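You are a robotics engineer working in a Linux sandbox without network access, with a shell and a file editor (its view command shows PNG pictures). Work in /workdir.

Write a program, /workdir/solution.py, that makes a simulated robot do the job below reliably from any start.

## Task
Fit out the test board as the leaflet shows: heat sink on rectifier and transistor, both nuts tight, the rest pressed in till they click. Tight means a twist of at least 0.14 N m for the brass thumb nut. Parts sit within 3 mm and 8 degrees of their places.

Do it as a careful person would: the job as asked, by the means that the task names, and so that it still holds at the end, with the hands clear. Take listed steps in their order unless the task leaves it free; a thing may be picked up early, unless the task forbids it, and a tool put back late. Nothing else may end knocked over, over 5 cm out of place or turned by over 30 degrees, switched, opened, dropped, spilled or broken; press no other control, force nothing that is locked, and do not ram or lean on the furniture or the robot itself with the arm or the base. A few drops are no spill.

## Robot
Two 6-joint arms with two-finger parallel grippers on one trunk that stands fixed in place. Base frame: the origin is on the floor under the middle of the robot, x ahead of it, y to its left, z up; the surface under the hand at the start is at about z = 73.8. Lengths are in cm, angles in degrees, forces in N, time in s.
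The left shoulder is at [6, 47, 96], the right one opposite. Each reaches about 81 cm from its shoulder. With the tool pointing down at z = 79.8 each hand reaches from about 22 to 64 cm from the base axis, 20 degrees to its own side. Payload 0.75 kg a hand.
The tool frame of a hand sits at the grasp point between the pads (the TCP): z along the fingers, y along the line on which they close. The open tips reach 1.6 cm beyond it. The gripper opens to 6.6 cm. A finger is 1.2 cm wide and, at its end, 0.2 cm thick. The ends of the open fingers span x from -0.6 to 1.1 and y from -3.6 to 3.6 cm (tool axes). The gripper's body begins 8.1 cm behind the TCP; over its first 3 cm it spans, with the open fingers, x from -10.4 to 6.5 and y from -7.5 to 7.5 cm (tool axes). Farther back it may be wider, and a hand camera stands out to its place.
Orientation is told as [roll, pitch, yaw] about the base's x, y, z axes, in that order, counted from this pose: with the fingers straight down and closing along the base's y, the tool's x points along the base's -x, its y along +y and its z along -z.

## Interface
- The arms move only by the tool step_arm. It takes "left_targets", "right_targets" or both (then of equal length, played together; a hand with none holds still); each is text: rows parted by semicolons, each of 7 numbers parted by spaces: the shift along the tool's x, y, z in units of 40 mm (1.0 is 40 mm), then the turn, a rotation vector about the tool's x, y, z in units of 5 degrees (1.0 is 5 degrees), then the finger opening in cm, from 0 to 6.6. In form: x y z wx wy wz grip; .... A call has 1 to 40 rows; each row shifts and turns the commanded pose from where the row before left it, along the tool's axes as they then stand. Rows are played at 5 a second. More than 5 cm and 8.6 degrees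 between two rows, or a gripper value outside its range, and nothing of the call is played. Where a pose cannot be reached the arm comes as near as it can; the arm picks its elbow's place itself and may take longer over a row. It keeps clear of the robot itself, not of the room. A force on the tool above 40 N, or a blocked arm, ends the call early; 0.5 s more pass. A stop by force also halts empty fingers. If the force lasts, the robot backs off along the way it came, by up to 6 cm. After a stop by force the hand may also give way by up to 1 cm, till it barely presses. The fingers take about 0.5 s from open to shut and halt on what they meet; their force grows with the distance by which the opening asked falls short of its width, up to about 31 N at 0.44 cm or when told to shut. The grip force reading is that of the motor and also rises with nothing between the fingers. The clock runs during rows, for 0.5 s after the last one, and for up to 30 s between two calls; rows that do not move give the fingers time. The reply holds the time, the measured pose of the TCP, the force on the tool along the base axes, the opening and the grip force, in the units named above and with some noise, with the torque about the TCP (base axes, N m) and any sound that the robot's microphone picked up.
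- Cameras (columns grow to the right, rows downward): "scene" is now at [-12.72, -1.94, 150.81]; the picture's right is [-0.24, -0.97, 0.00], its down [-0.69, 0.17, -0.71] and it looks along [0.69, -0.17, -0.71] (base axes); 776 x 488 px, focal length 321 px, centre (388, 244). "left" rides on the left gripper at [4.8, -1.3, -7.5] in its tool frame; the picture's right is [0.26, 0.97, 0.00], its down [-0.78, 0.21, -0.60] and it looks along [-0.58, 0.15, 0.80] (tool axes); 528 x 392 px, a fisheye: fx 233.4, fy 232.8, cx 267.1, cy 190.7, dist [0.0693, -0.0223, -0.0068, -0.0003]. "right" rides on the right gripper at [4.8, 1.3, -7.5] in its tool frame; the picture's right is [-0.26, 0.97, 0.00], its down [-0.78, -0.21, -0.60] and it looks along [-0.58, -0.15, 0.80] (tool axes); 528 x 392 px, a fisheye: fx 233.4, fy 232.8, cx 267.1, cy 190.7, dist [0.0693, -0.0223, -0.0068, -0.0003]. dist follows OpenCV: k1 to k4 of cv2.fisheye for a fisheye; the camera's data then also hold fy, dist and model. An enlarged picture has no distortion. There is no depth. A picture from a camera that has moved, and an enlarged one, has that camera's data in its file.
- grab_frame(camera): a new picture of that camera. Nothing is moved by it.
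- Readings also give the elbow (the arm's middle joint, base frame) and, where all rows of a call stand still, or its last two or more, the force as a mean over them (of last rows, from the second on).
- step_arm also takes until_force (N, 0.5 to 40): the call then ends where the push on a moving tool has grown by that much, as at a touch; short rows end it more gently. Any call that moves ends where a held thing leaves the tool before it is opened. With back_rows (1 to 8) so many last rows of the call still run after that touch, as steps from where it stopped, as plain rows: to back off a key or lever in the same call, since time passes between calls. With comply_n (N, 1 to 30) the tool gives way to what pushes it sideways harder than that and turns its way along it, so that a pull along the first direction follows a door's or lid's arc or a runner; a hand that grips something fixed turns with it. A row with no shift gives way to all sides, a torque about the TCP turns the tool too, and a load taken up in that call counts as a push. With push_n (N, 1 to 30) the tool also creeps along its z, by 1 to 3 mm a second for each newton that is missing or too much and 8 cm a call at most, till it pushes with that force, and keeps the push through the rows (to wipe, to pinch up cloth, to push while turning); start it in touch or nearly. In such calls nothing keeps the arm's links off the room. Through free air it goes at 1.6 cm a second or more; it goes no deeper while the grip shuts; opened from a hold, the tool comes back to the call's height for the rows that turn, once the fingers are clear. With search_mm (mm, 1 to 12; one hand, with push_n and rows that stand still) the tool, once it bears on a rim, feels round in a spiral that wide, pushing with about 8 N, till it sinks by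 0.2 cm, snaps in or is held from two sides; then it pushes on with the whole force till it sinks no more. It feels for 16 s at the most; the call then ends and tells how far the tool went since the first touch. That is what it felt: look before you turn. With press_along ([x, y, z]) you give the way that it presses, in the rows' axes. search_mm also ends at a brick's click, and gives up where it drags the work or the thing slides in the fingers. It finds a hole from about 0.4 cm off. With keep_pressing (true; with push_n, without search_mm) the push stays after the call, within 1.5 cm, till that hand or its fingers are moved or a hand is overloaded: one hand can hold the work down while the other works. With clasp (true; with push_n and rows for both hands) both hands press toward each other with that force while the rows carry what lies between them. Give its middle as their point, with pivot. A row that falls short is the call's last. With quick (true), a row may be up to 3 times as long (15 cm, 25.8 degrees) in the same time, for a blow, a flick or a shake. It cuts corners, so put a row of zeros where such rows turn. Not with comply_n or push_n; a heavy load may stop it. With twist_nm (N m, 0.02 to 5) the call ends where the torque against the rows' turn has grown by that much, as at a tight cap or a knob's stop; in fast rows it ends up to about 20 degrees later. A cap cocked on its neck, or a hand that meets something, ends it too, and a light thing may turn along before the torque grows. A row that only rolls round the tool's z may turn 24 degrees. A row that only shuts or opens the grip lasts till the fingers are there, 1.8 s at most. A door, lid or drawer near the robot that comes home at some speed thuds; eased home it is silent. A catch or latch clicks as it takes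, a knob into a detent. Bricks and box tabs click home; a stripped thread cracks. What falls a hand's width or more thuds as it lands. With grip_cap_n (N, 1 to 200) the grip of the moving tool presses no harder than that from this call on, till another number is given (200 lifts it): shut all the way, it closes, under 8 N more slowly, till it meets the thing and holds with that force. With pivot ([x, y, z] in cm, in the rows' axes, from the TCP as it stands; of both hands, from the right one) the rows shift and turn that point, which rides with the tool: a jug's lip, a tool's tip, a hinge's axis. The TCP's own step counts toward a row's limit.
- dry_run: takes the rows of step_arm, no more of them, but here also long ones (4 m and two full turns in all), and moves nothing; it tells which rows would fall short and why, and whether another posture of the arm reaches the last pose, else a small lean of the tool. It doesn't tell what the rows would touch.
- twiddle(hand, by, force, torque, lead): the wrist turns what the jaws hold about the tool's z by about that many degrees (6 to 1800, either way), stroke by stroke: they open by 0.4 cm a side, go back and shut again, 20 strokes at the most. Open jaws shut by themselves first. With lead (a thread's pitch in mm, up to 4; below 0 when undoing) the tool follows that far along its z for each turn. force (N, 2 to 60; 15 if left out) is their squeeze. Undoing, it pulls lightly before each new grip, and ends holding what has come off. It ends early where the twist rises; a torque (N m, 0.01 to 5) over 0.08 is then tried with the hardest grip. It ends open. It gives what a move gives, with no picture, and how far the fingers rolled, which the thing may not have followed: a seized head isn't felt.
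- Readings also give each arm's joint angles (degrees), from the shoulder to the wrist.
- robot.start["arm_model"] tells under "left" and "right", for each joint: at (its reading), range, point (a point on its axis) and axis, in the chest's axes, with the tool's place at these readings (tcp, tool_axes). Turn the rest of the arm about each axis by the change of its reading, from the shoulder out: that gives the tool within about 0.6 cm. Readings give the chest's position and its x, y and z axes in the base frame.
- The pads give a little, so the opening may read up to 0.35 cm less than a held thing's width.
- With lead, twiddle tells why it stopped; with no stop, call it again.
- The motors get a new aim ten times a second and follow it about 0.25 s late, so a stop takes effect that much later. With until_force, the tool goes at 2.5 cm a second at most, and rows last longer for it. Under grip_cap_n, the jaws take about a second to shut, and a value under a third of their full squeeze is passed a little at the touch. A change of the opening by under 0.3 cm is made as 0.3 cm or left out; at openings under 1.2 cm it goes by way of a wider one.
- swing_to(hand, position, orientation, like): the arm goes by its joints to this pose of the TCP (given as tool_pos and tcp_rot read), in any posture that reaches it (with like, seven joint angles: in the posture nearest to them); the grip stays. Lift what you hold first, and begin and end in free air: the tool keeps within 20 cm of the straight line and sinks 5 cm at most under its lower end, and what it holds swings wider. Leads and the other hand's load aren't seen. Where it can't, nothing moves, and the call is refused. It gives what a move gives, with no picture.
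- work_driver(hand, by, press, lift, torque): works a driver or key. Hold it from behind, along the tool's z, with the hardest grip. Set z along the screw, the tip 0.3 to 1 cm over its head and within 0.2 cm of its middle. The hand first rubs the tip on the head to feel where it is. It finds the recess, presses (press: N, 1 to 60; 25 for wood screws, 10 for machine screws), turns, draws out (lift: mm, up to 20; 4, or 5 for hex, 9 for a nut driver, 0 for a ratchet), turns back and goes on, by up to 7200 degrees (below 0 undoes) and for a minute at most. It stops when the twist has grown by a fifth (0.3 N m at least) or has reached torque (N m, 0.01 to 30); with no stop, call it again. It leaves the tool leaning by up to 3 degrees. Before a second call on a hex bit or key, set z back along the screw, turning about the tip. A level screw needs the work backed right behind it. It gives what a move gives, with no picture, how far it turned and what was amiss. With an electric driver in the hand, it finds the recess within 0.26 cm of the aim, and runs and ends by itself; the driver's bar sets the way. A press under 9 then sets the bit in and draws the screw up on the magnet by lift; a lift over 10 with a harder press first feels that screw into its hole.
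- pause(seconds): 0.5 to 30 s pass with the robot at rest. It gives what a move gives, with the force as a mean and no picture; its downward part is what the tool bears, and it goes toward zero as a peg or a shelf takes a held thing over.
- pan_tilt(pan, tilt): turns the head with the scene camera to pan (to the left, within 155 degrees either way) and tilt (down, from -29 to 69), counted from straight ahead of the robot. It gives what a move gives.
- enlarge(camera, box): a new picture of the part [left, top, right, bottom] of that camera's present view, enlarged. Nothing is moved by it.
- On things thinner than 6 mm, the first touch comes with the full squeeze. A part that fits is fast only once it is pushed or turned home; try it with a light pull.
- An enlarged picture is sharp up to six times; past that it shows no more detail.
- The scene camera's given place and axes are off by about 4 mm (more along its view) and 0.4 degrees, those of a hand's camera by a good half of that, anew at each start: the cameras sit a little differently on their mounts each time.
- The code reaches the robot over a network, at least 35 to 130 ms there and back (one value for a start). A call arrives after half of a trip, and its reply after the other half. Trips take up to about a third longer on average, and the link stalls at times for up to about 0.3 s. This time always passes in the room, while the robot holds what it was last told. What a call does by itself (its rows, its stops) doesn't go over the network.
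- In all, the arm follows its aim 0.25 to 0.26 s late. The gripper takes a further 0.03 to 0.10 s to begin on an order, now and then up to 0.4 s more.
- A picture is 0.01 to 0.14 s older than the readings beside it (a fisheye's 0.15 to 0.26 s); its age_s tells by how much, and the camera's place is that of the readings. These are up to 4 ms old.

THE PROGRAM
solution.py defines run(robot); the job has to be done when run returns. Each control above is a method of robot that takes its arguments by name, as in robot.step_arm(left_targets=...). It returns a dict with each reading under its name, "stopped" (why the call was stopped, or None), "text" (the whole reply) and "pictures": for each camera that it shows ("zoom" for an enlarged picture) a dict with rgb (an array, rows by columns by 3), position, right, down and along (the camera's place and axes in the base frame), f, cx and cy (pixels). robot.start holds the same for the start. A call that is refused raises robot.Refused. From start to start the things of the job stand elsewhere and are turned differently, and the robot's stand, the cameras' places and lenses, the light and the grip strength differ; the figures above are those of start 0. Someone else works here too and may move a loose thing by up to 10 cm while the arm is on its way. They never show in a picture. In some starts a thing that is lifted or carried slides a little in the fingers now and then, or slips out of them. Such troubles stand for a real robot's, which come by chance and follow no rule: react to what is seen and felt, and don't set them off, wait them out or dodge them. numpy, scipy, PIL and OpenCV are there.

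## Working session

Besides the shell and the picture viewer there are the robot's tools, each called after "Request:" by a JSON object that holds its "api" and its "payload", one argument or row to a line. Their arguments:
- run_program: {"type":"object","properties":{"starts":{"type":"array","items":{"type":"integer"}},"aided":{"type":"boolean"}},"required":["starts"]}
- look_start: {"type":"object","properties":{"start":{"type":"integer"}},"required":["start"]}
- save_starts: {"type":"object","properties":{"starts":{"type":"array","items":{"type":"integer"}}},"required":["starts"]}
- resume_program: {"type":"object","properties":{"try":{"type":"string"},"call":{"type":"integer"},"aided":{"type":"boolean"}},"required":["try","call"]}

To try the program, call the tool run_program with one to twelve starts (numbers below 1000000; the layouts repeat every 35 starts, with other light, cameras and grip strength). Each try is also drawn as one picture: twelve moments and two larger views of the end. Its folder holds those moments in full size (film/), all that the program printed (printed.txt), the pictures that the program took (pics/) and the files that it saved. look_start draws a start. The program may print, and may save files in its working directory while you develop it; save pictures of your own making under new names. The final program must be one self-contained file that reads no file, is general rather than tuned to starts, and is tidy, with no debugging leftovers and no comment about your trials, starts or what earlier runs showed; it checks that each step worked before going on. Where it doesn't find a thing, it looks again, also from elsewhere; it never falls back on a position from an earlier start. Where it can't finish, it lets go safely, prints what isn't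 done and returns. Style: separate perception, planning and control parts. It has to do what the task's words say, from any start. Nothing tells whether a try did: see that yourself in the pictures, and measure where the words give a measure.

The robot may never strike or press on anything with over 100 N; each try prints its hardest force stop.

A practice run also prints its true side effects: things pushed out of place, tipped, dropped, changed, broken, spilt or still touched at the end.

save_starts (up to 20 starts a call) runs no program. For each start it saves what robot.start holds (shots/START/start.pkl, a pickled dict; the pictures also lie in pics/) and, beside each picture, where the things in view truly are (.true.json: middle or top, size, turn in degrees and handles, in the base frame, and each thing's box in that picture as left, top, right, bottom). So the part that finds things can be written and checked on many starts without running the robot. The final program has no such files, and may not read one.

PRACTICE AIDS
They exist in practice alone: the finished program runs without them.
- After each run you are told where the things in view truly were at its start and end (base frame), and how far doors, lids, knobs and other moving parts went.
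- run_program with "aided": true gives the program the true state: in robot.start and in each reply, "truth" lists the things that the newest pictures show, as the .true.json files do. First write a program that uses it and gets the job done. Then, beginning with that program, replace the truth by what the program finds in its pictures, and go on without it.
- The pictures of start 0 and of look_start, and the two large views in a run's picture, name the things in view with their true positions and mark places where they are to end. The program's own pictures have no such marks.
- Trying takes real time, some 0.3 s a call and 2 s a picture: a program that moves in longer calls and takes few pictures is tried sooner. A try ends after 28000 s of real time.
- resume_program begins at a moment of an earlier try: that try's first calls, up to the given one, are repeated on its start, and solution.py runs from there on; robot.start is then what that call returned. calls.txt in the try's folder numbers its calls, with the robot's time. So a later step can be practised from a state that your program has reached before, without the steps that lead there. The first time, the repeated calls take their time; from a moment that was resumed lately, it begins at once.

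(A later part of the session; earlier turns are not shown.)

```bash
cd /workdir; cat src/k_skills.py
```

```text
# =============================================================================================
# Control: handling parts
# =============================================================================================

class Hold:
    """A part between an arm's fingers; grip is its pose in the tool's frame, first_grip that since it last slid."""

    def __init__(self, arm, part, grip, width):
        self.arm, self.part, self.width = arm, part, width
        self.grip = self.first_grip = grip

    def follow(self):
        self.part.pose = self.arm.tool @ self.grip

    def tool_for(self, T, height=0.0):
        """The tool's pose with which the part is at a pose, or so far over it."""
        return shifted(T, UP * height) @ inverse(self.grip)

    @property
    def firm(self):
        return abs(self.arm.width - self.width + 0.1) < 0.45 * min(1.0, self.width)


class Worker:
    """The skills: moving about, picking parts up, setting them down and fixing them in their places."""

    PARKING = {"left": pose(TOOL_DOWN, (30.0, 44.0, 105.0)), "right": pose(TOOL_DOWN, (30.0, -44.0, 105.0))}
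    TOUCH, NUDGE, PRESSES, HARD_PRESS = 2.5, 7.0, (15.0, 21.0, 27.0), 33.0
    GENTLE_GRIP, FULL_GRIP = 8.0, 200.0

    def __init__(self, rig, arms, scene, planner):
        self.rig, self.arms, self.scene, self.planner = rig, arms, scene, planner
        self.hold, self.wrenches, self.nuts_tight, self.clicked = None, {}, False, set()

    def terrain(self):
        """Everything but a held part; a blanket lies over the table while no part is known."""
        parts = self.scene.others(self.hold and self.hold.part)
        return Terrain(self.rig.board, parts, TABLE_HEIGHT + 5.0 * (not self.scene.parts))

    def parked(self, arm):
        return norm(arm.tool[:3, 3] - self.PARKING[arm.hand][:3, 3]) < 6

    def park(self, arm):
        """Takes an arm out of the way, where it also sheds the drift that many calls leave in its commanded pose."""
        q = arm.chain.posture(self.PARKING[arm.hand])
        if not self.parked(arm):
            self.go(arm, q, FULL_OPENING)
        if arm.calls > 10:
            arm.swing(q)

    def clear_view(self):
        for arm in self.arms.values():
            self.park(arm)

    def go(self, arm, q, opening=None):
        points = [finger_points(arm.width), finger_points(opening or arm.width), PALM_POINTS]
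        if self.hold and self.hold.arm is arm:
            points.append(apply(self.hold.grip, skin(self.hold.part.kind.solids, 0.5)))
        if arm.chain.room(q) < -4:
            raise Mishap("a pose is out of reach")
        arm.follow(route(arm.chain, arm.q, q, self.terrain(), np.vstack(points)), opening=opening)

    def travel(self, arm, q, opening=None):
        """Takes an arm to a posture over all things, with the other arm out of the way."""
        for other in self.arms.values():
            if other is not arm or arm.calls > 40 and not self.hold:
                self.park(other)
        self.go(arm, q, opening)

    def close_look(self, point, span, axis=None, shunned=()):
        """Takes a hand's camera to a point, and returns the view."""
        hand, q = self.planner.viewpoint(point, span, self.terrain(), self.arms, axis, shunned)
        self.travel(self.arms[hand], q, FULL_OPENING)
        return self.scene.look(hand, point, span + 4.0)

    def inspect(self, part):
        """Looks at a part closely, from more sides if need be, till it is clear how it lies."""
        eyes = [view.eye for view in part.views]
        for _ in range(4):
            view = self.close_look(part.centre, part.kind.span, part.pose[:3, 2] if part.sureness < 1 else None, eyes)
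            self.scene.examine(part, view)
            eyes.append(view.eye)
            if part.well_known:
                return

    def pick(self, part, transfer):
        """Takes hold of a part. False if it turns out to lie otherwise than was planned for."""
        arm, kind = self.arms[transfer.hand], part.kind
        tool = transfer.start @ transfer.grasp
        height = part.corners[:, 2].max() + 1.3 - apply(tool, TIP)[2]
        opening = min(FULL_OPENING, transfer.width + self.planner.ROOM_TO_PICK)
        self.travel(arm, arm.chain.posture(shifted(tool, UP * height)), opening)
        self.scene.examine(part, self.scene.look_at(arm.hand, part))
        start = kind.nearest_like(part.pose, transfer.start)
        change = difference(start, transfer.start)
        if norm(change[:3]) > 0.5 or norm(change[3:]) > 8:
            return False
        tool = start @ transfer.grasp
        arm.follow(arm.line(shifted(tool, UP * height), tool))
        for last in (False, False, False, True):
            miss = apply(arm.tool, TIP) - apply(tool, TIP)
            if last or norm(miss) < 0.17 or miss[2] > 0.45:
                break
            arm.follow(arm.line(tool))
        note("arrive", miss, difference(arm.tool, tool)[3:])  #DEV
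        part.views = []
        if norm(miss) > 0.45:
            raise Mishap(f"the fingers didn't get down around the {kind.name}")
        for squeeze in (self.GENTLE_GRIP, self.FULL_GRIP):
            arm.set_fingers(0.0, grip_cap_n=squeeze)
            note("width", squeeze, arm.width, round(transfer.width, 2), arm.reply[arm.hand + "_grasp_force"])  #DEV
            grip = inverse(arm.tool) @ start
            grip[1, 3] -= apply(grip @ transfer.grasp, TIP)[1]
            hold, width = Hold(arm, part, grip, transfer.width), arm.width
            if not hold.firm:
                arm.set_fingers(opening, grip_cap_n=self.FULL_GRIP)
                raise Mishap(f"the fingers closed to {width:.1f} cm on the {kind.name}")
        self.hold = hold
        return True

    def carry(self, T, height):
        """Takes the held part to a height over a pose and looks how it now sits in the fingers."""
        hold = self.hold
        self.travel(hold.arm, hold.arm.chain.posture(hold.tool_for(T, height)))
        hold.follow()
        if not hold.firm:
            raise Mishap(f"the {hold.part.kind.name} has slipped")
        self.scene.see_held(hold)
        if not np.isfinite(self.planner.cost_to_leave(hold, T[None], self.terrain())[0]):
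            note("would collide or not reach")  #DEV
            if self.planner.strain(hold.arm.hand, hold.tool_for(T, 0.6)) == np.inf:
                raise Mishap(f"the {hold.part.kind.name} has turned in the fingers")

    def lower(self, T, top, bottom, force):
        """Lowers the held part gently between two heights over a pose, and tells how far from that pose it stops."""
        hold, arm = self.hold, self.hold.arm
        above = hold.tool_for(T, top)
        clear = shifted(arm.tool, UP * max(0.0, top - difference(arm.tool @ hold.grip, T)[2]))
        path = [arm.line(clear, above, above, step=0.3), arm.line(hold.tool_for(T, bottom), step=0.15, start=above)]
        arm.bear_down(np.vstack(path), force)
        hold.follow()
        if not hold.firm:
            raise Mishap(f"the {hold.part.kind.name} has slipped")
        return difference(hold.part.pose, T)[:3]

    def release(self, room):
        """Opens the fingers and lifts them off the part."""
        hold, arm = self.hold, self.hold.arm
        arm.relax()
        hold.follow()
        arm.set_fingers(min(FULL_OPENING, hold.width + room))
        self.hold = None
        arm.rise(hold.part.corners[:, 2].max() + 1.5 - apply(arm.tool, TIP)[2])

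    def put_down(self, T):
        """Sets the held part on the table and sees how it stands."""
        hold = self.hold
        self.carry(T, 1.6)
        off = self.lower(T, 0.6, -0.15, 1.5)
        note("put down", off)  #DEV
        if off[2] > 0.6:
            raise Mishap(f"the {hold.part.kind.name} met something over the table")
        self.release(self.planner.ROOM_TO_PICK)
        self.scene.examine(hold.part, self.scene.look_at(hold.arm.hand, hold.part))

    def set_aside(self):
        """Sets the held part down at a free spot: in a way that it can rest or, failing that, as it is held."""
        hold, kind = self.hold, self.hold.part.kind
        hold.arm.rise(2.5)
        hold.follow()
        self.scene.see_held(hold)
        terrain = self.terrain()
        poses = (np.array(self.planner.staging_poses(kind, terrain, RESTS[kind]))[:, None] @ kind.alike).reshape(-1, 4, 4)
        costs = self.planner.cost_to_leave(hold, poses, terrain)
        if not np.isfinite(costs.min()):
            poses = np.array(self.planner.staging_poses(kind, terrain, [standing(kind, hold.part.pose[:3, :3])]))
            costs = self.planner.cost_to_leave(hold, poses, terrain)
        if not np.isfinite(costs.min()):
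            raise Mishap(f"there is no way to set the {kind.name} down")
        self.put_down(poses[costs.argmin()])

    def touch_rim(self, seat, entry):
        """Sets the held part down beside the opening; tells its height there, and how far it drifted on the way."""
        aside = unit(self.hold.arm.tool[:3, 1] * (1, 1, 0))
        aside *= 0.45 if aside @ seat[:3, 2] > -0.02 else -0.45
        for level in entry - np.array([0.0, 0.2, 0.4]):
            off = self.lower(shifted(seat, aside), level + 0.45, level - 0.2, self.TOUCH)
            note(" rim", aside[:2], "->", off[:2], "z %.2f" % (off[2] - entry), truth(self.hold.part))  #DEV
            if level - 0.22 < off[2] < entry + 0.45:
                return off[2], off * (0.4, 0.4, 0)
        raise Mishap(f"the {self.hold.part.kind.name} doesn't come to rest where it should")

    def feel_way_in(self, place, goal):
        """Brings the held part into the mouth of its socket or onto its studs, and returns its seat's pose."""
        hold, arm = self.hold, self.hold.arm
        seat = self.rig.board @ goal
        self.carry(seat, place.entry + 1.6)
        enough = min(0.33, 0.75 * place.entry)
        for _ in range(3):
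            arm.follow(arm.line(shifted(arm.tool, UP * 0.3), hold.tool_for(seat, place.entry + 0.6)))
            hold.follow()
            fit = self.scene.see_over_board(hold)
            frame = hold.part.pose @ inverse(fit.pose)
            seat = frame @ goal
            hunch = Hunch(frame[:3, :3] @ fit.covariance[:3, :3] @ frame[:3, :3].T,
                          unit(hold.part.centre - apply(arm.tool, CAMERA_PLACES[arm.hand])))
            rim, drift = self.touch_rim(seat, place.entry)
            hunch.add_height(rim - place.entry + 0.04)
            for count in range(6):
                aim = hunch.best_aim()
                above = shifted(seat, aim - drift)
                off = self.lower(above, rim + 0.4, rim - 0.12, self.TOUCH) + aim - drift
                note(" peck", aim[:2], "->", off[:2], "drop %.2f" % (rim - off[2]), difference(hold.part.pose, seat)[3:], truth(hold.part, place))  #DEV
                if 0.08 < rim - off[2] < enough:
                    push = self.NUDGE if place.fixing == CLICKED else self.TOUCH
                    arm.bear_down(arm.line(hold.tool_for(above, rim - 0.45), step=0.15), push)
                    hold.follow()
                    off = difference(hold.part.pose, seat)[:3]
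                    note("  on", off[:2], "drop %.2f" % (rim - off[2]), truth(hold.part, place))  #DEV
                    enough = max(0.2, enough - 0.04 * (count > 0))
                if rim - off[2] > enough:
                    return shifted(seat, off * (1, 1, 0) + UP * (rim - place.entry))
                hunch.add_miss(off)
                rim = min(max(rim, off[2] - 0.1), place.entry + 0.3)
                drift += (off - aim) * (1, 1, 0) / (count + 3)
        raise Mishap(f"the {hold.part.kind.name} didn't go into its place")

    def sink(self, seat, force, kept=0.0):
        """Pushes the held part on down to its seat, and tells how high over that it stays."""
        hold, arm = self.hold, self.hold.arm
        arm.bear_down(arm.line(hold.tool_for(seat, -0.05), step=0.15), force, 3, kept)
        hold.follow()
        note(" sink", force, difference(hold.part.pose, seat), arm.sounds, truth(hold.part))  #DEV
        return difference(hold.part.pose, seat)[2]

    def set_in(self, place, goal, force):
        """Brings the held part all the way into its place, and returns its seat's pose."""
        for _ in range(3):
            seat = self.feel_way_in(place, goal)
            if self.sink(seat, force) < (0.22 if place.fixing == LAID else 0.3):
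                return seat
            self.hold.arm.rise(place.entry + 0.5)
        raise Mishap(f"the {place.kind.name} doesn't go down in its place")

    def check_seat(self, part, place, hand):
        """Looks from a hand, and then from the head with the arms out of the way, whether a part is in its place."""
        views = [self.scene.board_view(hand, part.centre, part.kind.span + 7.0)]
        self.clear_view()
        if not self.scene.see_in_place(part, place, views + [self.scene.board_overview()]):
            raise Mishap(f"the {part.kind.name} isn't seen in its place")

    def lay(self, place, goal):
        part, arm = self.hold.part, self.hold.arm
        seat = self.set_in(place, goal, self.TOUCH)
        if angle_between(goal[:3, 2], UP) > 1:
            downhill = unit(seat[:3, 2] * (1, 1, 0))
            arm.bear_down(arm.line(shifted(arm.tool, 0.2 * downhill), step=0.07), 1.0, kept=1.0)
        self.release(self.planner.ROOM_TO_FREE)
        self.check_seat(part, place, arm.hand)

    def click(self, place, goal):
        """Presses the held part in, no harder than it needs; a last push on its top follows if the grip won't do."""
        part, arm = self.hold.part, self.hold.arm
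        arm.sounds = []
        try:
            seat, kept = self.set_in(place, goal, self.NUDGE + 2.0), self.NUDGE
            for force in self.PRESSES:
                if not arm.heard_click:
                    self.sink(seat, force, kept)
                    kept = force
        except Mishap:
            if not arm.heard_click:
                raise
        self.release(self.planner.ROOM_TO_FREE)
        arm.regain()
        if arm.heard_click:
            part.pose = self.rig.board @ goal
            self.clicked.add(place)
        else:
            self.check_seat(part, place, arm.hand)
            if not self.press_top(part, place):
                raise Mishap(f"the {part.kind.name} didn't click")

    def press_top(self, part, place):
        """Pushes on the top of a part in its place with shut fingers; True if it clicks."""
        for shift in (0.0, 0.25):
            hand, tool = self.planner.pusher(part, self.terrain(), shift)
            arm = self.arms[hand]
            self.travel(arm, arm.chain.posture(shifted(tool, UP * 1.5)), 0.0)
            arm.follow(arm.line(shifted(tool, UP * 0.4)))
            arm.sounds, kept = [], 0.0
            for force in (self.PRESSES[1], self.HARD_PRESS):
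                if not arm.heard_click:
                    arm.bear_down(arm.line(shifted(tool, -UP * 0.15), step=0.15), force, 4, kept)
                    note(" top", force, difference(arm.tool, tool), arm.sounds, truth(part))  #DEV
                    kept = force
            arm.relax()
            arm.rise(2.0)
            if arm.heard_click:
                self.clicked.add(place)
                return True
        return False

    def screw(self, place, goal):
        """Puts the held nut on its stud."""
        nut, arm = self.hold.part, self.hold.arm
        self.feel_way_in(place, shifted(goal, -UP * FIRST_THREAD))
        arm.bear_down(arm.line(shifted(arm.tool, -UP * 0.15)), self.TOUCH)
        self.release(self.planner.ROOM_TO_PICK)
        self.take_on(nut, place)

    def take_on(self, nut, place):
        self.wrenches[place], self.nuts_tight = Wrench(self, nut, place), False

    def fix_as_it_sits(self, part, place):
        """Finishes a part that is found in its place already; False if it isn't there or has to be set in anew."""
        if not part.sits_at(self.rig.board @ place.pose, 0.75 if place.fixing == SCREWED else 0.3):
            return False
        if place.fixing == SCREWED:
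            self.take_on(part, place)
        return place.fixing != CLICKED or place in self.clicked or self.press_top(part, place)

    def tighten_nuts(self):
        """Tightens both nuts by turns, for one alone would lever the heat sink off the parts under it."""
        first, second = self.wrenches.values()
        first.run_down()
        second.run_down()
        second.tighten(3)
        first.tighten(3)
        second.tighten(5)
        self.nuts_tight = True


class Wrench:
    """Turns a nut on its stud stroke by stroke, and keeps count of how high it stands over the heat sink."""

    NEARLY_DOWN, DOWN = 0.08, 0.05
    TWIST = 0.18

    def __init__(self, worker, nut, place):
        self.worker, self.scene, self.nut, self.place = worker, worker.scene, nut, place
        self.foot = apply(worker.rig.board, place.at)
        self.height, self.shift = FIRST_THREAD, np.zeros(3)
        self.stalls = 0
        self.ratchet = self.arm = None
        self.seen_height()

    def seen_height(self):
        self.worker.clear_view()
        height = self.scene.see_nut(self.nut, self.place, [self.scene.board_overview()])
        note("nut height", height, self.height, truth(self.nut))  #DEV
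        if height is None:
            raise Mishap("the nut isn't seen on its stud")
        return height

    def approach(self):
        """Brings the open fingers down around the nut."""
        worker = self.worker
        self.ratchet = worker.planner.ratchet(self.foot, Terrain(worker.rig.board, self.scene.others(self.nut)))
        self.arm = arm = worker.arms[self.ratchet.hand]
        middle = self.ratchet.poses(2 * self.ratchet.step, self.height)[1]
        worker.travel(arm, arm.chain.posture(shifted(middle, UP * 1.8)), self.ratchet.opening)
        self.shift = apply(self.scene.board_view(arm.hand, self.nut.centre, 12.0)[1], self.place.at) - self.foot
        arm.follow(arm.line(shifted(middle, self.shift + UP * 0.5)))

    def stroke(self, angle):
        """Takes the nut, turns it by up to an angle and lets go."""
        arm, ratchet = self.arm, self.ratchet
        tools = pose(None, self.shift) @ ratchet.poses(angle, self.height)
        way_back = pose(None, self.shift + UP * (max(self.height, 0.0) + 0.3)) @ ratchet.between(arm.tool, tools[0])
        arm.follow(paced(arm.chain.posture(np.concatenate([way_back, tools[:1]]))), familiar=True)
        for _ in range(3):
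            miss = apply(arm.tool, TIP) - apply(tools[0], TIP)
            if norm(miss) < 0.25:
                break
            arm.follow(arm.line(shifted(tools[0], UP * 0.4), tools[0]))
        path = paced(arm.chain.posture(tools))
        push, twist = 2.0 * (self.height > FIRST_THREAD - PITCH), self.TWIST * (self.height < self.DOWN)
        path = np.vstack([path, path[-1]])
        aims = arm.aims(path, [arm.chain.torques(q, push, twist) for q in path])
        arm.set_fingers(0.0)
        if abs(arm.width - self.nut.kind.size[0]) > 0.55:
            arm.set_fingers(ratchet.opening)
            raise Mishap("the fingers don't find the nut on its stud")
        try:
            arm.play(aims)
            self.stalls += self.height < self.DOWN
        except Mishap as mishap:
            print("A stroke on the nut ended early:", mishap)
        note("stroke", "miss", miss, "end", difference(arm.tool, tools[-1])[[0, 1, 2, 5]], "w", arm.width, "Mz", arm.reply[arm.hand + "_moment"][2], "h %.3f" % self.height, (truth(self.nut) or "")[15:])  #DEV
        arm.set_fingers(ratchet.opening)
        self.height -= PITCH * ratchet.step * (len(tools) - 1) / 360
        if arm.astray or arm.calls > 80:
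            arm.regain()
            self.approach()

    def run_down(self):
        """Turns the nut down till it is seen to be just short of the heat sink."""
        for _ in range(4):
            if self.height < self.NEARLY_DOWN + 0.01:
                return
            self.approach()
            while self.height > self.NEARLY_DOWN + 0.005:
                self.stroke((self.height - self.NEARLY_DOWN) / PITCH * 360)
            self.arm.rise(2.5)
            seen = self.seen_height()
            self.height = seen - 0.05 if seen > self.NEARLY_DOWN + 0.15 else self.height
        raise Mishap("the nut doesn't run down its stud")

    def tighten(self, stalls):
        """Turns the nut on till it has withstood the hardest grip in so many strokes in a row.

        Each stroke ends half a flute on, so the flutes show whether the nut has followed.
        """
        if self.stalls >= stalls:
            return
        self.approach()
        before = self.scene.see_flutes(self.nut, self.arm.hand)
        while self.stalls < stalls:
            if self.height < -0.3:
                raise Mishap("the nut doesn't get tight")
            flutes = 0.5 if self.stalls or self.ratchet.stroke < 1.5 * 360 / FLUTES else 1.5
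            self.stroke(flutes * 360 / FLUTES)
            after = self.scene.see_flutes(self.nut, self.arm.hand)
            note("flutes", flutes, "%.1f" % (np.degrees(np.angle(after * np.conj(before))) / FLUTES), "%.1f" % abs(after), (truth(self.nut) or "")[5:])  #DEV
            if abs(np.angle(after * np.conj(before))) > 0.9:
                self.stalls = 0
            before = after
        self.arm.rise(2.5)
```

```bash
cd /workdir; cat src/g_find.py src/j_arm.py
```

```text
# =============================================================================================
# Perception: finding parts
# =============================================================================================

def ramp(value, low, high):
    return np.clip((value - low) / (high - low), 0, 1)


class Features:
    """Edge directions and colour likeness of a view, at a coarse scale around a point.

    lenience is the share of a match's score that doesn't depend on colour, which glare can spoil.
    """

    PIXELS_PER_CM, PAD = 16, 150

    def __init__(self, view, point, lenience=0.15):
        self.view, self.lenience = view, lenience
        self.zoom = min(1.0, self.PIXELS_PER_CM * norm(point - view.eye) / view.focal[0])
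        image = cv2.resize(view.image, None, fx=self.zoom, fy=self.zoom, interpolation=cv2.INTER_AREA)
        tones = np.log(image + 25.0)
        gx, gy = (cv2.Sobel(tones, cv2.CV_32F, dx, 1 - dx, scale=1 / 8) for dx in (1, 0))
        xx, yy, xy = (cv2.GaussianBlur(product.sum(2), (0, 0), 1.0) for product in (gx * gx, gy * gy, gx * gy))
        self.stride = image.shape[1] + 2 * self.PAD
        edges = (xx - yy + 2j * xy) / (xx + yy + 0.02 ** 2)
        self.edges, self.busy = self.padded(edges), self.padded(cv2.blur(np.abs(edges) ** 2, (71, 71)))
        self.hue, saturation, self.value = cv2.split(cv2.cvtColor(image, cv2.COLOR_RGB2HSV))
        self.saturation = saturation * self.value / (self.value + 15)
        self.likenesses = {}

    def padded(self, image):
        return np.pad(image, self.PAD).ravel()

    def likeness(self, colour):
        """How well each pixel could be of that colour, in whatever light."""
        if colour not in self.likenesses:
            hue, saturation, value = cv2.cvtColor(np.float32([[colour]]), cv2.COLOR_RGB2HSV)[0, 0]
            if saturation > 0.2:
                like = np.exp(-0.5 * (wrapped(self.hue - hue) / 13) ** 2) * ramp(self.saturation / saturation, 0.3, 0.7)
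            else:
                like = ramp(self.value, 150, 95) if value < 100 else ramp(self.value, 45, 90)
                like = like * ramp(self.saturation, 0.35, 0.2)
            self.likenesses[colour] = self.padded(like.astype(np.float32))
        return self.likenesses[colour]

    def places(self, points):
        """Where points lie in the padded maps."""
        pixels = np.clip(self.view.project(points), 0, self.view.size - 1)
        return np.rint((pixels + 0.5) * self.zoom - 0.5 + self.PAD).astype(int) @ (1, self.stride)

    def match(self, kind, T, centres):
        """How well a part turned like T, with its middle at each of the centres, explains the picture."""
        view, centre = self.view, apply(T, kind.middle)
        eye, origin = apply(inverse(T), view.eye), view.project(centre)
        bases = self.places(centres)

        def gathered(image, points):
            offsets = np.rint((view.project(points) - origin) * self.zoom).clip(2 - self.PAD, self.PAD - 2)
            return image[(offsets.astype(int) @ (1, self.stride))[:, None] + bases]

        index, points, across, outline = kind.coarse.seen_from(eye)
        points = apply(T, points)
        free = view.unblocked(points)
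        if free.sum() < 8:
            return np.zeros(len(centres))
        index, points, across, outline = index[free], points[free], across[free], outline[free]
        along = (view.project(points + 0.01 * kind.coarse.tangents[index] @ T[:3, :3].T) - view.project(points))
        along = along @ (1, -1j)
        weights = kind.coarse.lengths[index] * np.abs(along) * np.where(outline, 1.0, 0.5)
        phases = -along ** 2 / np.maximum(np.abs(along), 1e-9) ** 2
        edges = ((weights * phases / weights.sum()).astype(np.complex64) @ gathered(self.edges, points)).real
        inside, count = 0.0, 1e-6
        for colour, spots in kind.coloured_spots(eye):
            spots = apply(T, spots)
            likes = gathered(self.likeness(colour), spots[view.unblocked(spots)])
            inside, count = inside + likes.sum(0), count + len(likes)
        ring = (points + 0.25 * across @ T[:3, :3].T)[outline][::2]
        outside = gathered(self.likeness(kind.colour), ring).sum(0) / max(len(ring), 1)
        colouring = self.lenience + (1 - self.lenience) * inside / count
        return np.maximum(edges, 0) * colouring * (1 - kind.bleed * outside)


def grid(reach, step, axes=np.eye(3)[:2]):
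    """Shifts within a square around nothing, along two axes."""
    steps = np.arange(-round(reach / step), round(reach / step) + 1) * step
    return np.array(list(itertools.product(steps, repeat=2))) @ axes


def best_matches(features, kind, poses, shifts, count=1, apart=0.4):
    """The best among shifted copies of some poses, with their scores; no two lie close together."""
    centres = apply(poses[0], kind.middle) + shifts
    scores = np.array([features.match(kind, T, apply(T, kind.middle) + shifts) for T in poses])
    best, found = scores.max(0), []
    while len(found) < count and best.max() > 0:
        i = best.argmax()
        found.append((shifted(poses[scores[:, i].argmax()], shifts[i]), best[i]))
        best[np.linalg.norm(centres - centres[i], axis=1) < apart] = 0
    return found


def turned(T, point, axis, angles):
    """Copies of a pose turned about a line through a point."""
    return [pose(None, point) @ pose(from_rotvec(axis * angle)) @ shifted(T, -point) for angle in angles]


def marking(features, kind, T, normal):
    """Evidence that a face of a part bears print or a lid: from -1 (plain) over 0 (not seen well) to 1."""
    view, axis = features.view, int(np.abs(normal).argmax())
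    spans = kind.size * ((0.75, 0.55, 0.6) if kind.folds else (0.45, 0.45, 0.45))
    steps = [np.arange(-span / 2, span / 2, 0.04) for span in np.delete(spans, axis)]
    plane = np.stack(np.meshgrid(*steps), -1) @ np.delete(np.eye(3), axis, 0)
    points = apply(T, plane + kind.middle + normal * kind.size / 2)
    ray = view.eye - points.mean((0, 1))
    facing = unit(ray) @ T[:3, :3] @ normal
    if facing < 0.15 or view.shows(points[::3, ::3].reshape(-1, 3)).mean() < 0.9:
        return 0.0
    sharpness = ramp(facing * view.focal[0] / norm(ray), 4, 14) * ramp(facing, 0.15, 0.4)
    if kind.lid:
        rings = [circle(kind.size[0] * share, 48) + kind.middle + normal * kind.size / 2 for share in (0.3, 0.5, 0.86, 0.92)]
        tones = np.log(sample(view.image, view.project(apply(T, rings))) + 8.0)
        weakest, strongest = tones[..., np.argmin(kind.colour)], tones[..., np.argmax(kind.colour)]
        paleness = np.median(2 * weakest[:2] - strongest[:2]) - np.median(weakest[2:].min(0))
        return float(sharpness * np.clip((paleness - 0.2) / 0.3, -1, 1))
    tones = cv2.GaussianBlur(np.log(sample(view.image, view.project(points)) + 25.0), (0, 0), 0.8)
    texture = np.sqrt(((tones - cv2.GaussianBlur(tones, (0, 0), 4.0)) ** 2).mean())
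    return float(sharpness * np.clip((texture - 0.027) / 0.012, -1, 1))


class Sighting:
    """A part fitted to a picture, turned so that the end with the mark is its top.

    sureness tells how clearly the picture shows which end that is.
    """

    def __init__(self, features, kind, fit):
        self.kind, self.pose, self.support = kind, fit.pose, fit.support
        self.centre = apply(fit.pose, kind.middle)
        self.merit = features.match(kind, fit.pose, self.centre[None])[0] * fit.support
        self.sureness = 0.0 if kind.marked else 9.0
        if kind.marked and self.merit > 0.1:
            self.sureness = marking(features, kind, fit.pose, UP) - marking(features, kind, fit.pose, -UP)
            if self.sureness < 0:
                self.pose, self.sureness = fit.pose @ kind.upended, -self.sureness
            if kind.folds:
                sides = max(marking(features, kind, fit.pose, np.array([0.0, k, 0.0])) for k in (-1, 1))
                self.merit *= 1 - 0.4 * max(sides, 0.0)
            self.merit *= 1 - 0.4 * min(self.sureness, 1.0) * (self.pose[2, 2] < -0.7)


def refined(features, kind, T, reach=0.4, rise=0.12):
    """The sighting of a part that lies near T, in about the same way."""
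    poses = turned(T, apply(T, kind.middle), UP, (0, -4, 4, -8, 8))
    starts = [start for start, _ in best_matches(features, kind, poses, grid(reach, 0.08), 2, 0.25)] or [T]
    fits = [fit_shape([features.view], kind.shape, start, (1, 1, rise, 3, 3, 8), (0.25, 0.18, 0.12, 0.08, 0.05),
                      pivot=apply(start, kind.middle)) for start in starts]
    return max((Sighting(features, kind, fit) for fit in fits), key=lambda sighting: sighting.merit)


def candidates(features, kind, spots, height, anyhow):
    """Rough poses, with their scores, at which a part may rest on a level top near some spots."""
    centres = np.c_[spots, np.full(len(spots), height + kind.size.min() / 2)]
    likeness = features.likeness(kind.colour)
    keep = np.max([likeness[features.places(centres + by)] for by in grid(0.5, 0.5)[::2]], 0) > 0.5
    keep &= features.busy[features.places(centres)] > 0.05
    if not keep.any():
        return []
    anchor = centres[keep].mean(0)
    poses = [shifted(T, np.r_[anchor[:2], height]) for T, common in WAYS_TO_LIE[kind] if common or anyhow]
    return best_matches(features, kind, poses, centres[keep] - anchor, 3, 1.5)


def search_area(pictures, kind, low, high, allowed, height, anyhow, count=6):
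    """The best sightings of a kind of part in the features of some pictures, at allowed spots between two corners."""
    found = []
    for window in itertools.product(*(np.array_split(np.arange(a, b, 0.22), math.ceil((b - a) / 10))
                                      for a, b in zip(low, high))):
        spots = np.stack(np.meshgrid(*window), -1).reshape(-1, 2)
        spots = spots[allowed(spots)]
        above = np.c_[spots, np.full(len(spots), height + 1.0)]
        features = max(pictures, key=lambda f: sum(f.view.shows(above[::23], border).sum() for border in (5, 25, 50)))
        spots = spots[features.view.shows(above, 8)]
        if len(spots):
            found += [(score, T, features) for T, score in candidates(features, kind, spots, height, anyhow)]
    sightings, tried = [], []
    for score, T, features in sorted(found, key=lambda entry: -entry[0]):
        centre = apply(T, kind.middle)
        if score > 0.15 and len(tried) < count and all(norm(centre - other) > 1.2 for other in tried):
            tried.append(centre)
            sightings.append(refined(features, kind, T))
    return sightings


def other_ways(features, kind, centre, height):
    """Sightings of a part near a point for each way in which it may lie: flat or, if none fits well, leaning."""
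    ways = {}
    for way, _ in WAYS_TO_LIE[kind]:
        ways.setdefault(tuple(np.round(way[2, :3], 2)), []).append(shifted(way, np.r_[centre[:2], height]))
    flat = [refined(features, kind, start, 0.2) for poses in ways.values()
            for start, _ in best_matches(features, kind, poses, grid(1.6, 0.16))]
    flat, leaning = sorted(flat, key=lambda sighting: -sighting.merit), []
    for sighting in flat[:3] if flat and flat[0].support < 0.88 else ():
        poses = [T for heading in range(0, 180, 30) for T in
                 turned(sighting.pose, sighting.centre, turn("z", heading)[0], (-16, -8, 8, 16))]
        poses = [shifted(T, UP * (height - apply(T, kind.corners)[:, 2].min())) for T in poses]
        leaning += [refined(features, kind, start, 0.2, 0.3)
                    for start, _ in best_matches(features, kind, poses, grid(0.8, 0.08), 2, 0.2)]
    for sighting in flat + leaning:
        sighting.merit *= 0.9 if sighting in flat else 0.82
    return flat + leaning


def backing(views, sighting):
    """How well earlier views bear out a sighting."""
    fits = [fit_shape([view], sighting.kind.shape, sighting.pose, (0.2, 0.2, 0.2, 1.5, 1.5, 2), pivot=sighting.centre)
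            for view in views]
    return sum(fit.support for fit in fits) / max(len(fits), 1)


def found_in_hand(view, kind, grip):
    """The fit of a held part, searched around the pose it had; the view and the poses are told in the tool's frame."""
    def fitted(start, slide, pitch):
        return fit_shape([view], kind.with_lid, start, (slide, 0.06, slide, 0.4, pitch, 0.8),
                         (0.2, 0.12, 0.08, 0.05, 0.05), pivot=TIP)

    def merit(fit):
        change = np.r_[apply(fit.pose @ inverse(grip), TIP) - TIP, difference(fit.pose, grip)[4] / 10]
        return fit.length * (fit.support - 0.6) - (0.2 + fit.length / 25) * math.log1p((change @ change) / 0.25 ** 2)

    fits = [fitted(grip, 0.1, 0.7)]
    if fits[0].support > 0.93:
        return fits[0]
    centre = apply(grip, kind.middle)
    features, across = Features(view, centre, 1.0), unit(np.cross(np.eye(3)[1], centre - view.eye))
    for start in turned(grip, TIP, np.eye(3)[1], (0, -5, 5, -11, 11, -18, 18, -26, 26, -36, 36)):
        for start, _ in best_matches(features, kind, [start], np.arange(-0.9, 0.91, 0.03)[:, None] * across, 2, 0.15):
            fits.append(fitted(start, 0.15, 2.0))
    return max(fits, key=merit)


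# =============================================================================================
# Control: one arm
# =============================================================================================

class Arm:
    """Moves an arm by rows, leading each joint by what friction, weight and a wanted push take away.

    What is still missed at the end of a free move goes into a bias, which holds near that place.
    """

    PLAY = np.array([0.28, 0.27, 0.40, 0.12, 0.13, 0.30])
    PLAY_UNDER_WEIGHT = np.array([0.0, 0.064, 0.0, 0.0, 0.0, 0.0])
    SAG = np.array([0.0, 0.16, 0.15, 0.8, 0.5, 0.0])
    GIVE = np.array([0.6, 0.21, 0.21, 1.12, 0.54, 1.4])

    def __init__(self, robot, rig, hand):
        self.robot, self.hand = robot, hand
        self.chain, self.nominal = rig.chains[hand], rig.nominal[hand]
        self.opening = FULL_OPENING
        self.bias, self.doubt = np.zeros(6), 3.0
        self.play_of_joints = self.PLAY.copy()
        self.sounds, self.astray, self.calls = [], False, 0
        self.read(robot.start)
        self.command = self.nominal.forward(self.q)

    def read(self, reply):
        self.reply = reply
        self.q = self.nominal.joints(read_tool(reply, self.hand), read_joints(reply, self.hand))
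        self.width = reply[self.hand + "_width"]
        self.sounds += re.findall("snap|pop", "".join(re.findall("heard.*", reply.get("text", ""))))

    @property
    def tool(self):
        return self.chain.forward(self.q)

    @property
    def heard_click(self):
        """Whether a catch has taken, and not let go again, since the list of sounds was last emptied."""
        return self.sounds[-1:] == ["snap"]

    def aim(self, q, way=0.0, load=0.0):
        """The command that takes the joints to q, coming this way (per joint 1, -1, or 0 to rest there)."""
        weight = self.chain.weight(q)
        aim = q + way * (self.play_of_joints + self.PLAY_UNDER_WEIGHT * abs(weight)) - self.SAG * weight + self.GIVE * load
        return nudged(self.nominal.forward(np.clip(aim, self.nominal.low, self.nominal.high)), self.bias)

    def swing(self, q):
        """A move by the joints through free air, after which the commanded pose is known exactly."""
        self.bias, self.doubt = np.zeros(6), 3.0
        T = self.aim(q)
        angles = Rotation.from_matrix(T[:3, :3] @ TOOL_DOWN).as_euler("xyz", degrees=True)
        self.read(self.robot.swing_to(hand=self.hand, position=T[:3, 3].tolist(), orientation=angles.tolist(),
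                                      like=np.insert(q, 2, 0.0).tolist()))
        self.command, self.astray, self.calls = T, False, 0

    def play(self, aims, openings=None, **options):
        """Sends commanded poses as rows."""
        openings = [self.opening] * len(aims) if openings is None else openings
        rows, last = [], self.command
        for aim, opening in zip(aims, openings):
            start, step = last, difference(aim, last)
            count = 1 + int(max(norm(step[:3]) / 4.6, norm(step[3:]) / 8.2))
            for i in range(count):
                between = nudged(start, step * (i + 1) / count)
                relative = inverse(last) @ between
                rows.append((between, np.r_[relative[:3, 3] / 4, to_rotvec(relative[:3, :3]) / 5, opening]))
                last = between
        for first in range(0, len(rows), 40):
            batch = rows[first:first + 40]
            text = ";".join(" ".join("%.5f" % value for value in row) for _, row in batch)
            self.read(self.robot.step_arm(**{self.hand + "_targets": text}, **options))
            self.command, self.opening, self.calls = batch[-1][0], batch[-1][1][6], self.calls + 1
            trouble = self.reply["stopped"] or "".join(re.findall("out of reach.*", self.reply["text"]))
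            if trouble:
                self.command, self.astray = self.nominal.forward(self.q), True
                raise Mishap(f"the {self.hand} arm stopped: {trouble}")

    def aims(self, path, loads=None):
        """Commands for joint postures, one a row, each with the torques that the joints are to give."""
        aims, last, way = [], self.q, np.zeros(6)
        for i, q in enumerate(path):
            moving = np.abs(q - last) > 0.03
            way, last = np.where(moving, np.sign(q - last), way), np.where(moving, q, last)
            aims.append(self.aim(q, way, 0.0 if loads is None else loads[i]))
        return aims

    def follow(self, path, opening=None, familiar=False):
        """Goes through joint postures and comes to rest at the last, in free air; a new opening is taken halfway.

        familiar tells that the bias was learnt there.
        """
        path = [self.chain.eased(q) for q in path]
        goal = self.nominal.forward(path[-1])
        change = difference(goal, self.nominal.forward(self.q))
        distance = 0.0 if familiar else norm(change[:3]) + norm(change[3:]) / 3
        self.bias *= max(0.0, 1 - distance / 60)
        self.doubt = min(3.0, self.doubt + (0.1 if familiar else 0.03) + (distance / 12) ** 2)
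        aims = self.aims(path)
        aims += aims[-1:] * 2 + [self.aim(path[-1])]
        self.play(aims, [self.opening if opening is None or 2 * i < len(path) else opening for i in range(len(aims))])
        self.learn_play(*self.nominal.posture(np.array(aims[-2:]))[:, 0])
        gain = self.doubt / (self.doubt + 1)
        self.bias += gain * np.clip(difference(goal, self.nominal.forward(self.q)), -0.6, 0.6)
        self.doubt *= 1 - gain

    def learn_play(self, leading, resting):
        """Learns the waist's play from how far it stayed behind the last command that led it."""
        if abs(leading - resting) > 0.05:
            behind = np.clip(np.sign(leading - resting) * (leading - self.q[0]), 0.1, 0.5)
            self.play_of_joints[0] += 0.08 * (behind - self.play_of_joints[0])

    def bear_down(self, path, force, rows=3, kept=0.0):
        """Goes through joint postures, keeping one downward push at the fingertips, and then builds up another."""
        path = [self.chain.eased(q) for q in path]
        forces = np.r_[np.full(len(path), kept), np.linspace(kept, force, rows + 1)[1:], force]
        self.play(self.aims(path + path[-1:] * (rows + 1), np.outer(forces, self.chain.torques(path[-1], 1.0))))

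    def line(self, *poses, step=0.5, start=None):
        """Postures along straight ways through tool poses."""
        tools, start = [], self.tool if start is None else start
        for T in poses:
            change = difference(T, start)
            count = max(1, math.ceil(max(norm(change[:3]), norm(change[3:]) / 4) / step))
            tools += [nudged(start, change * (i + 1) / count) for i in range(count)]
            start = T
        path = self.chain.posture(np.array(tools))
        if not np.isfinite(path).all():
            raise Mishap("a pose is out of reach")
        return path

    def rise(self, height):
        self.follow(self.line(shifted(self.tool, UP * height)))

    def relax(self):
        """Takes all push off the tool where it stands."""
        self.play([self.aim(self.q)] * 2)

    def regain(self):
        """After a stop, whose commanded pose isn't told, rises into free air and takes up a known one."""
        if self.astray:
            self.rise(4.0)
            self.swing(self.chain.posture(shifted(self.tool, UP)))

    def set_fingers(self, opening, **options):
        self.play([self.command] * 3, [opening] * 3, **options)
```

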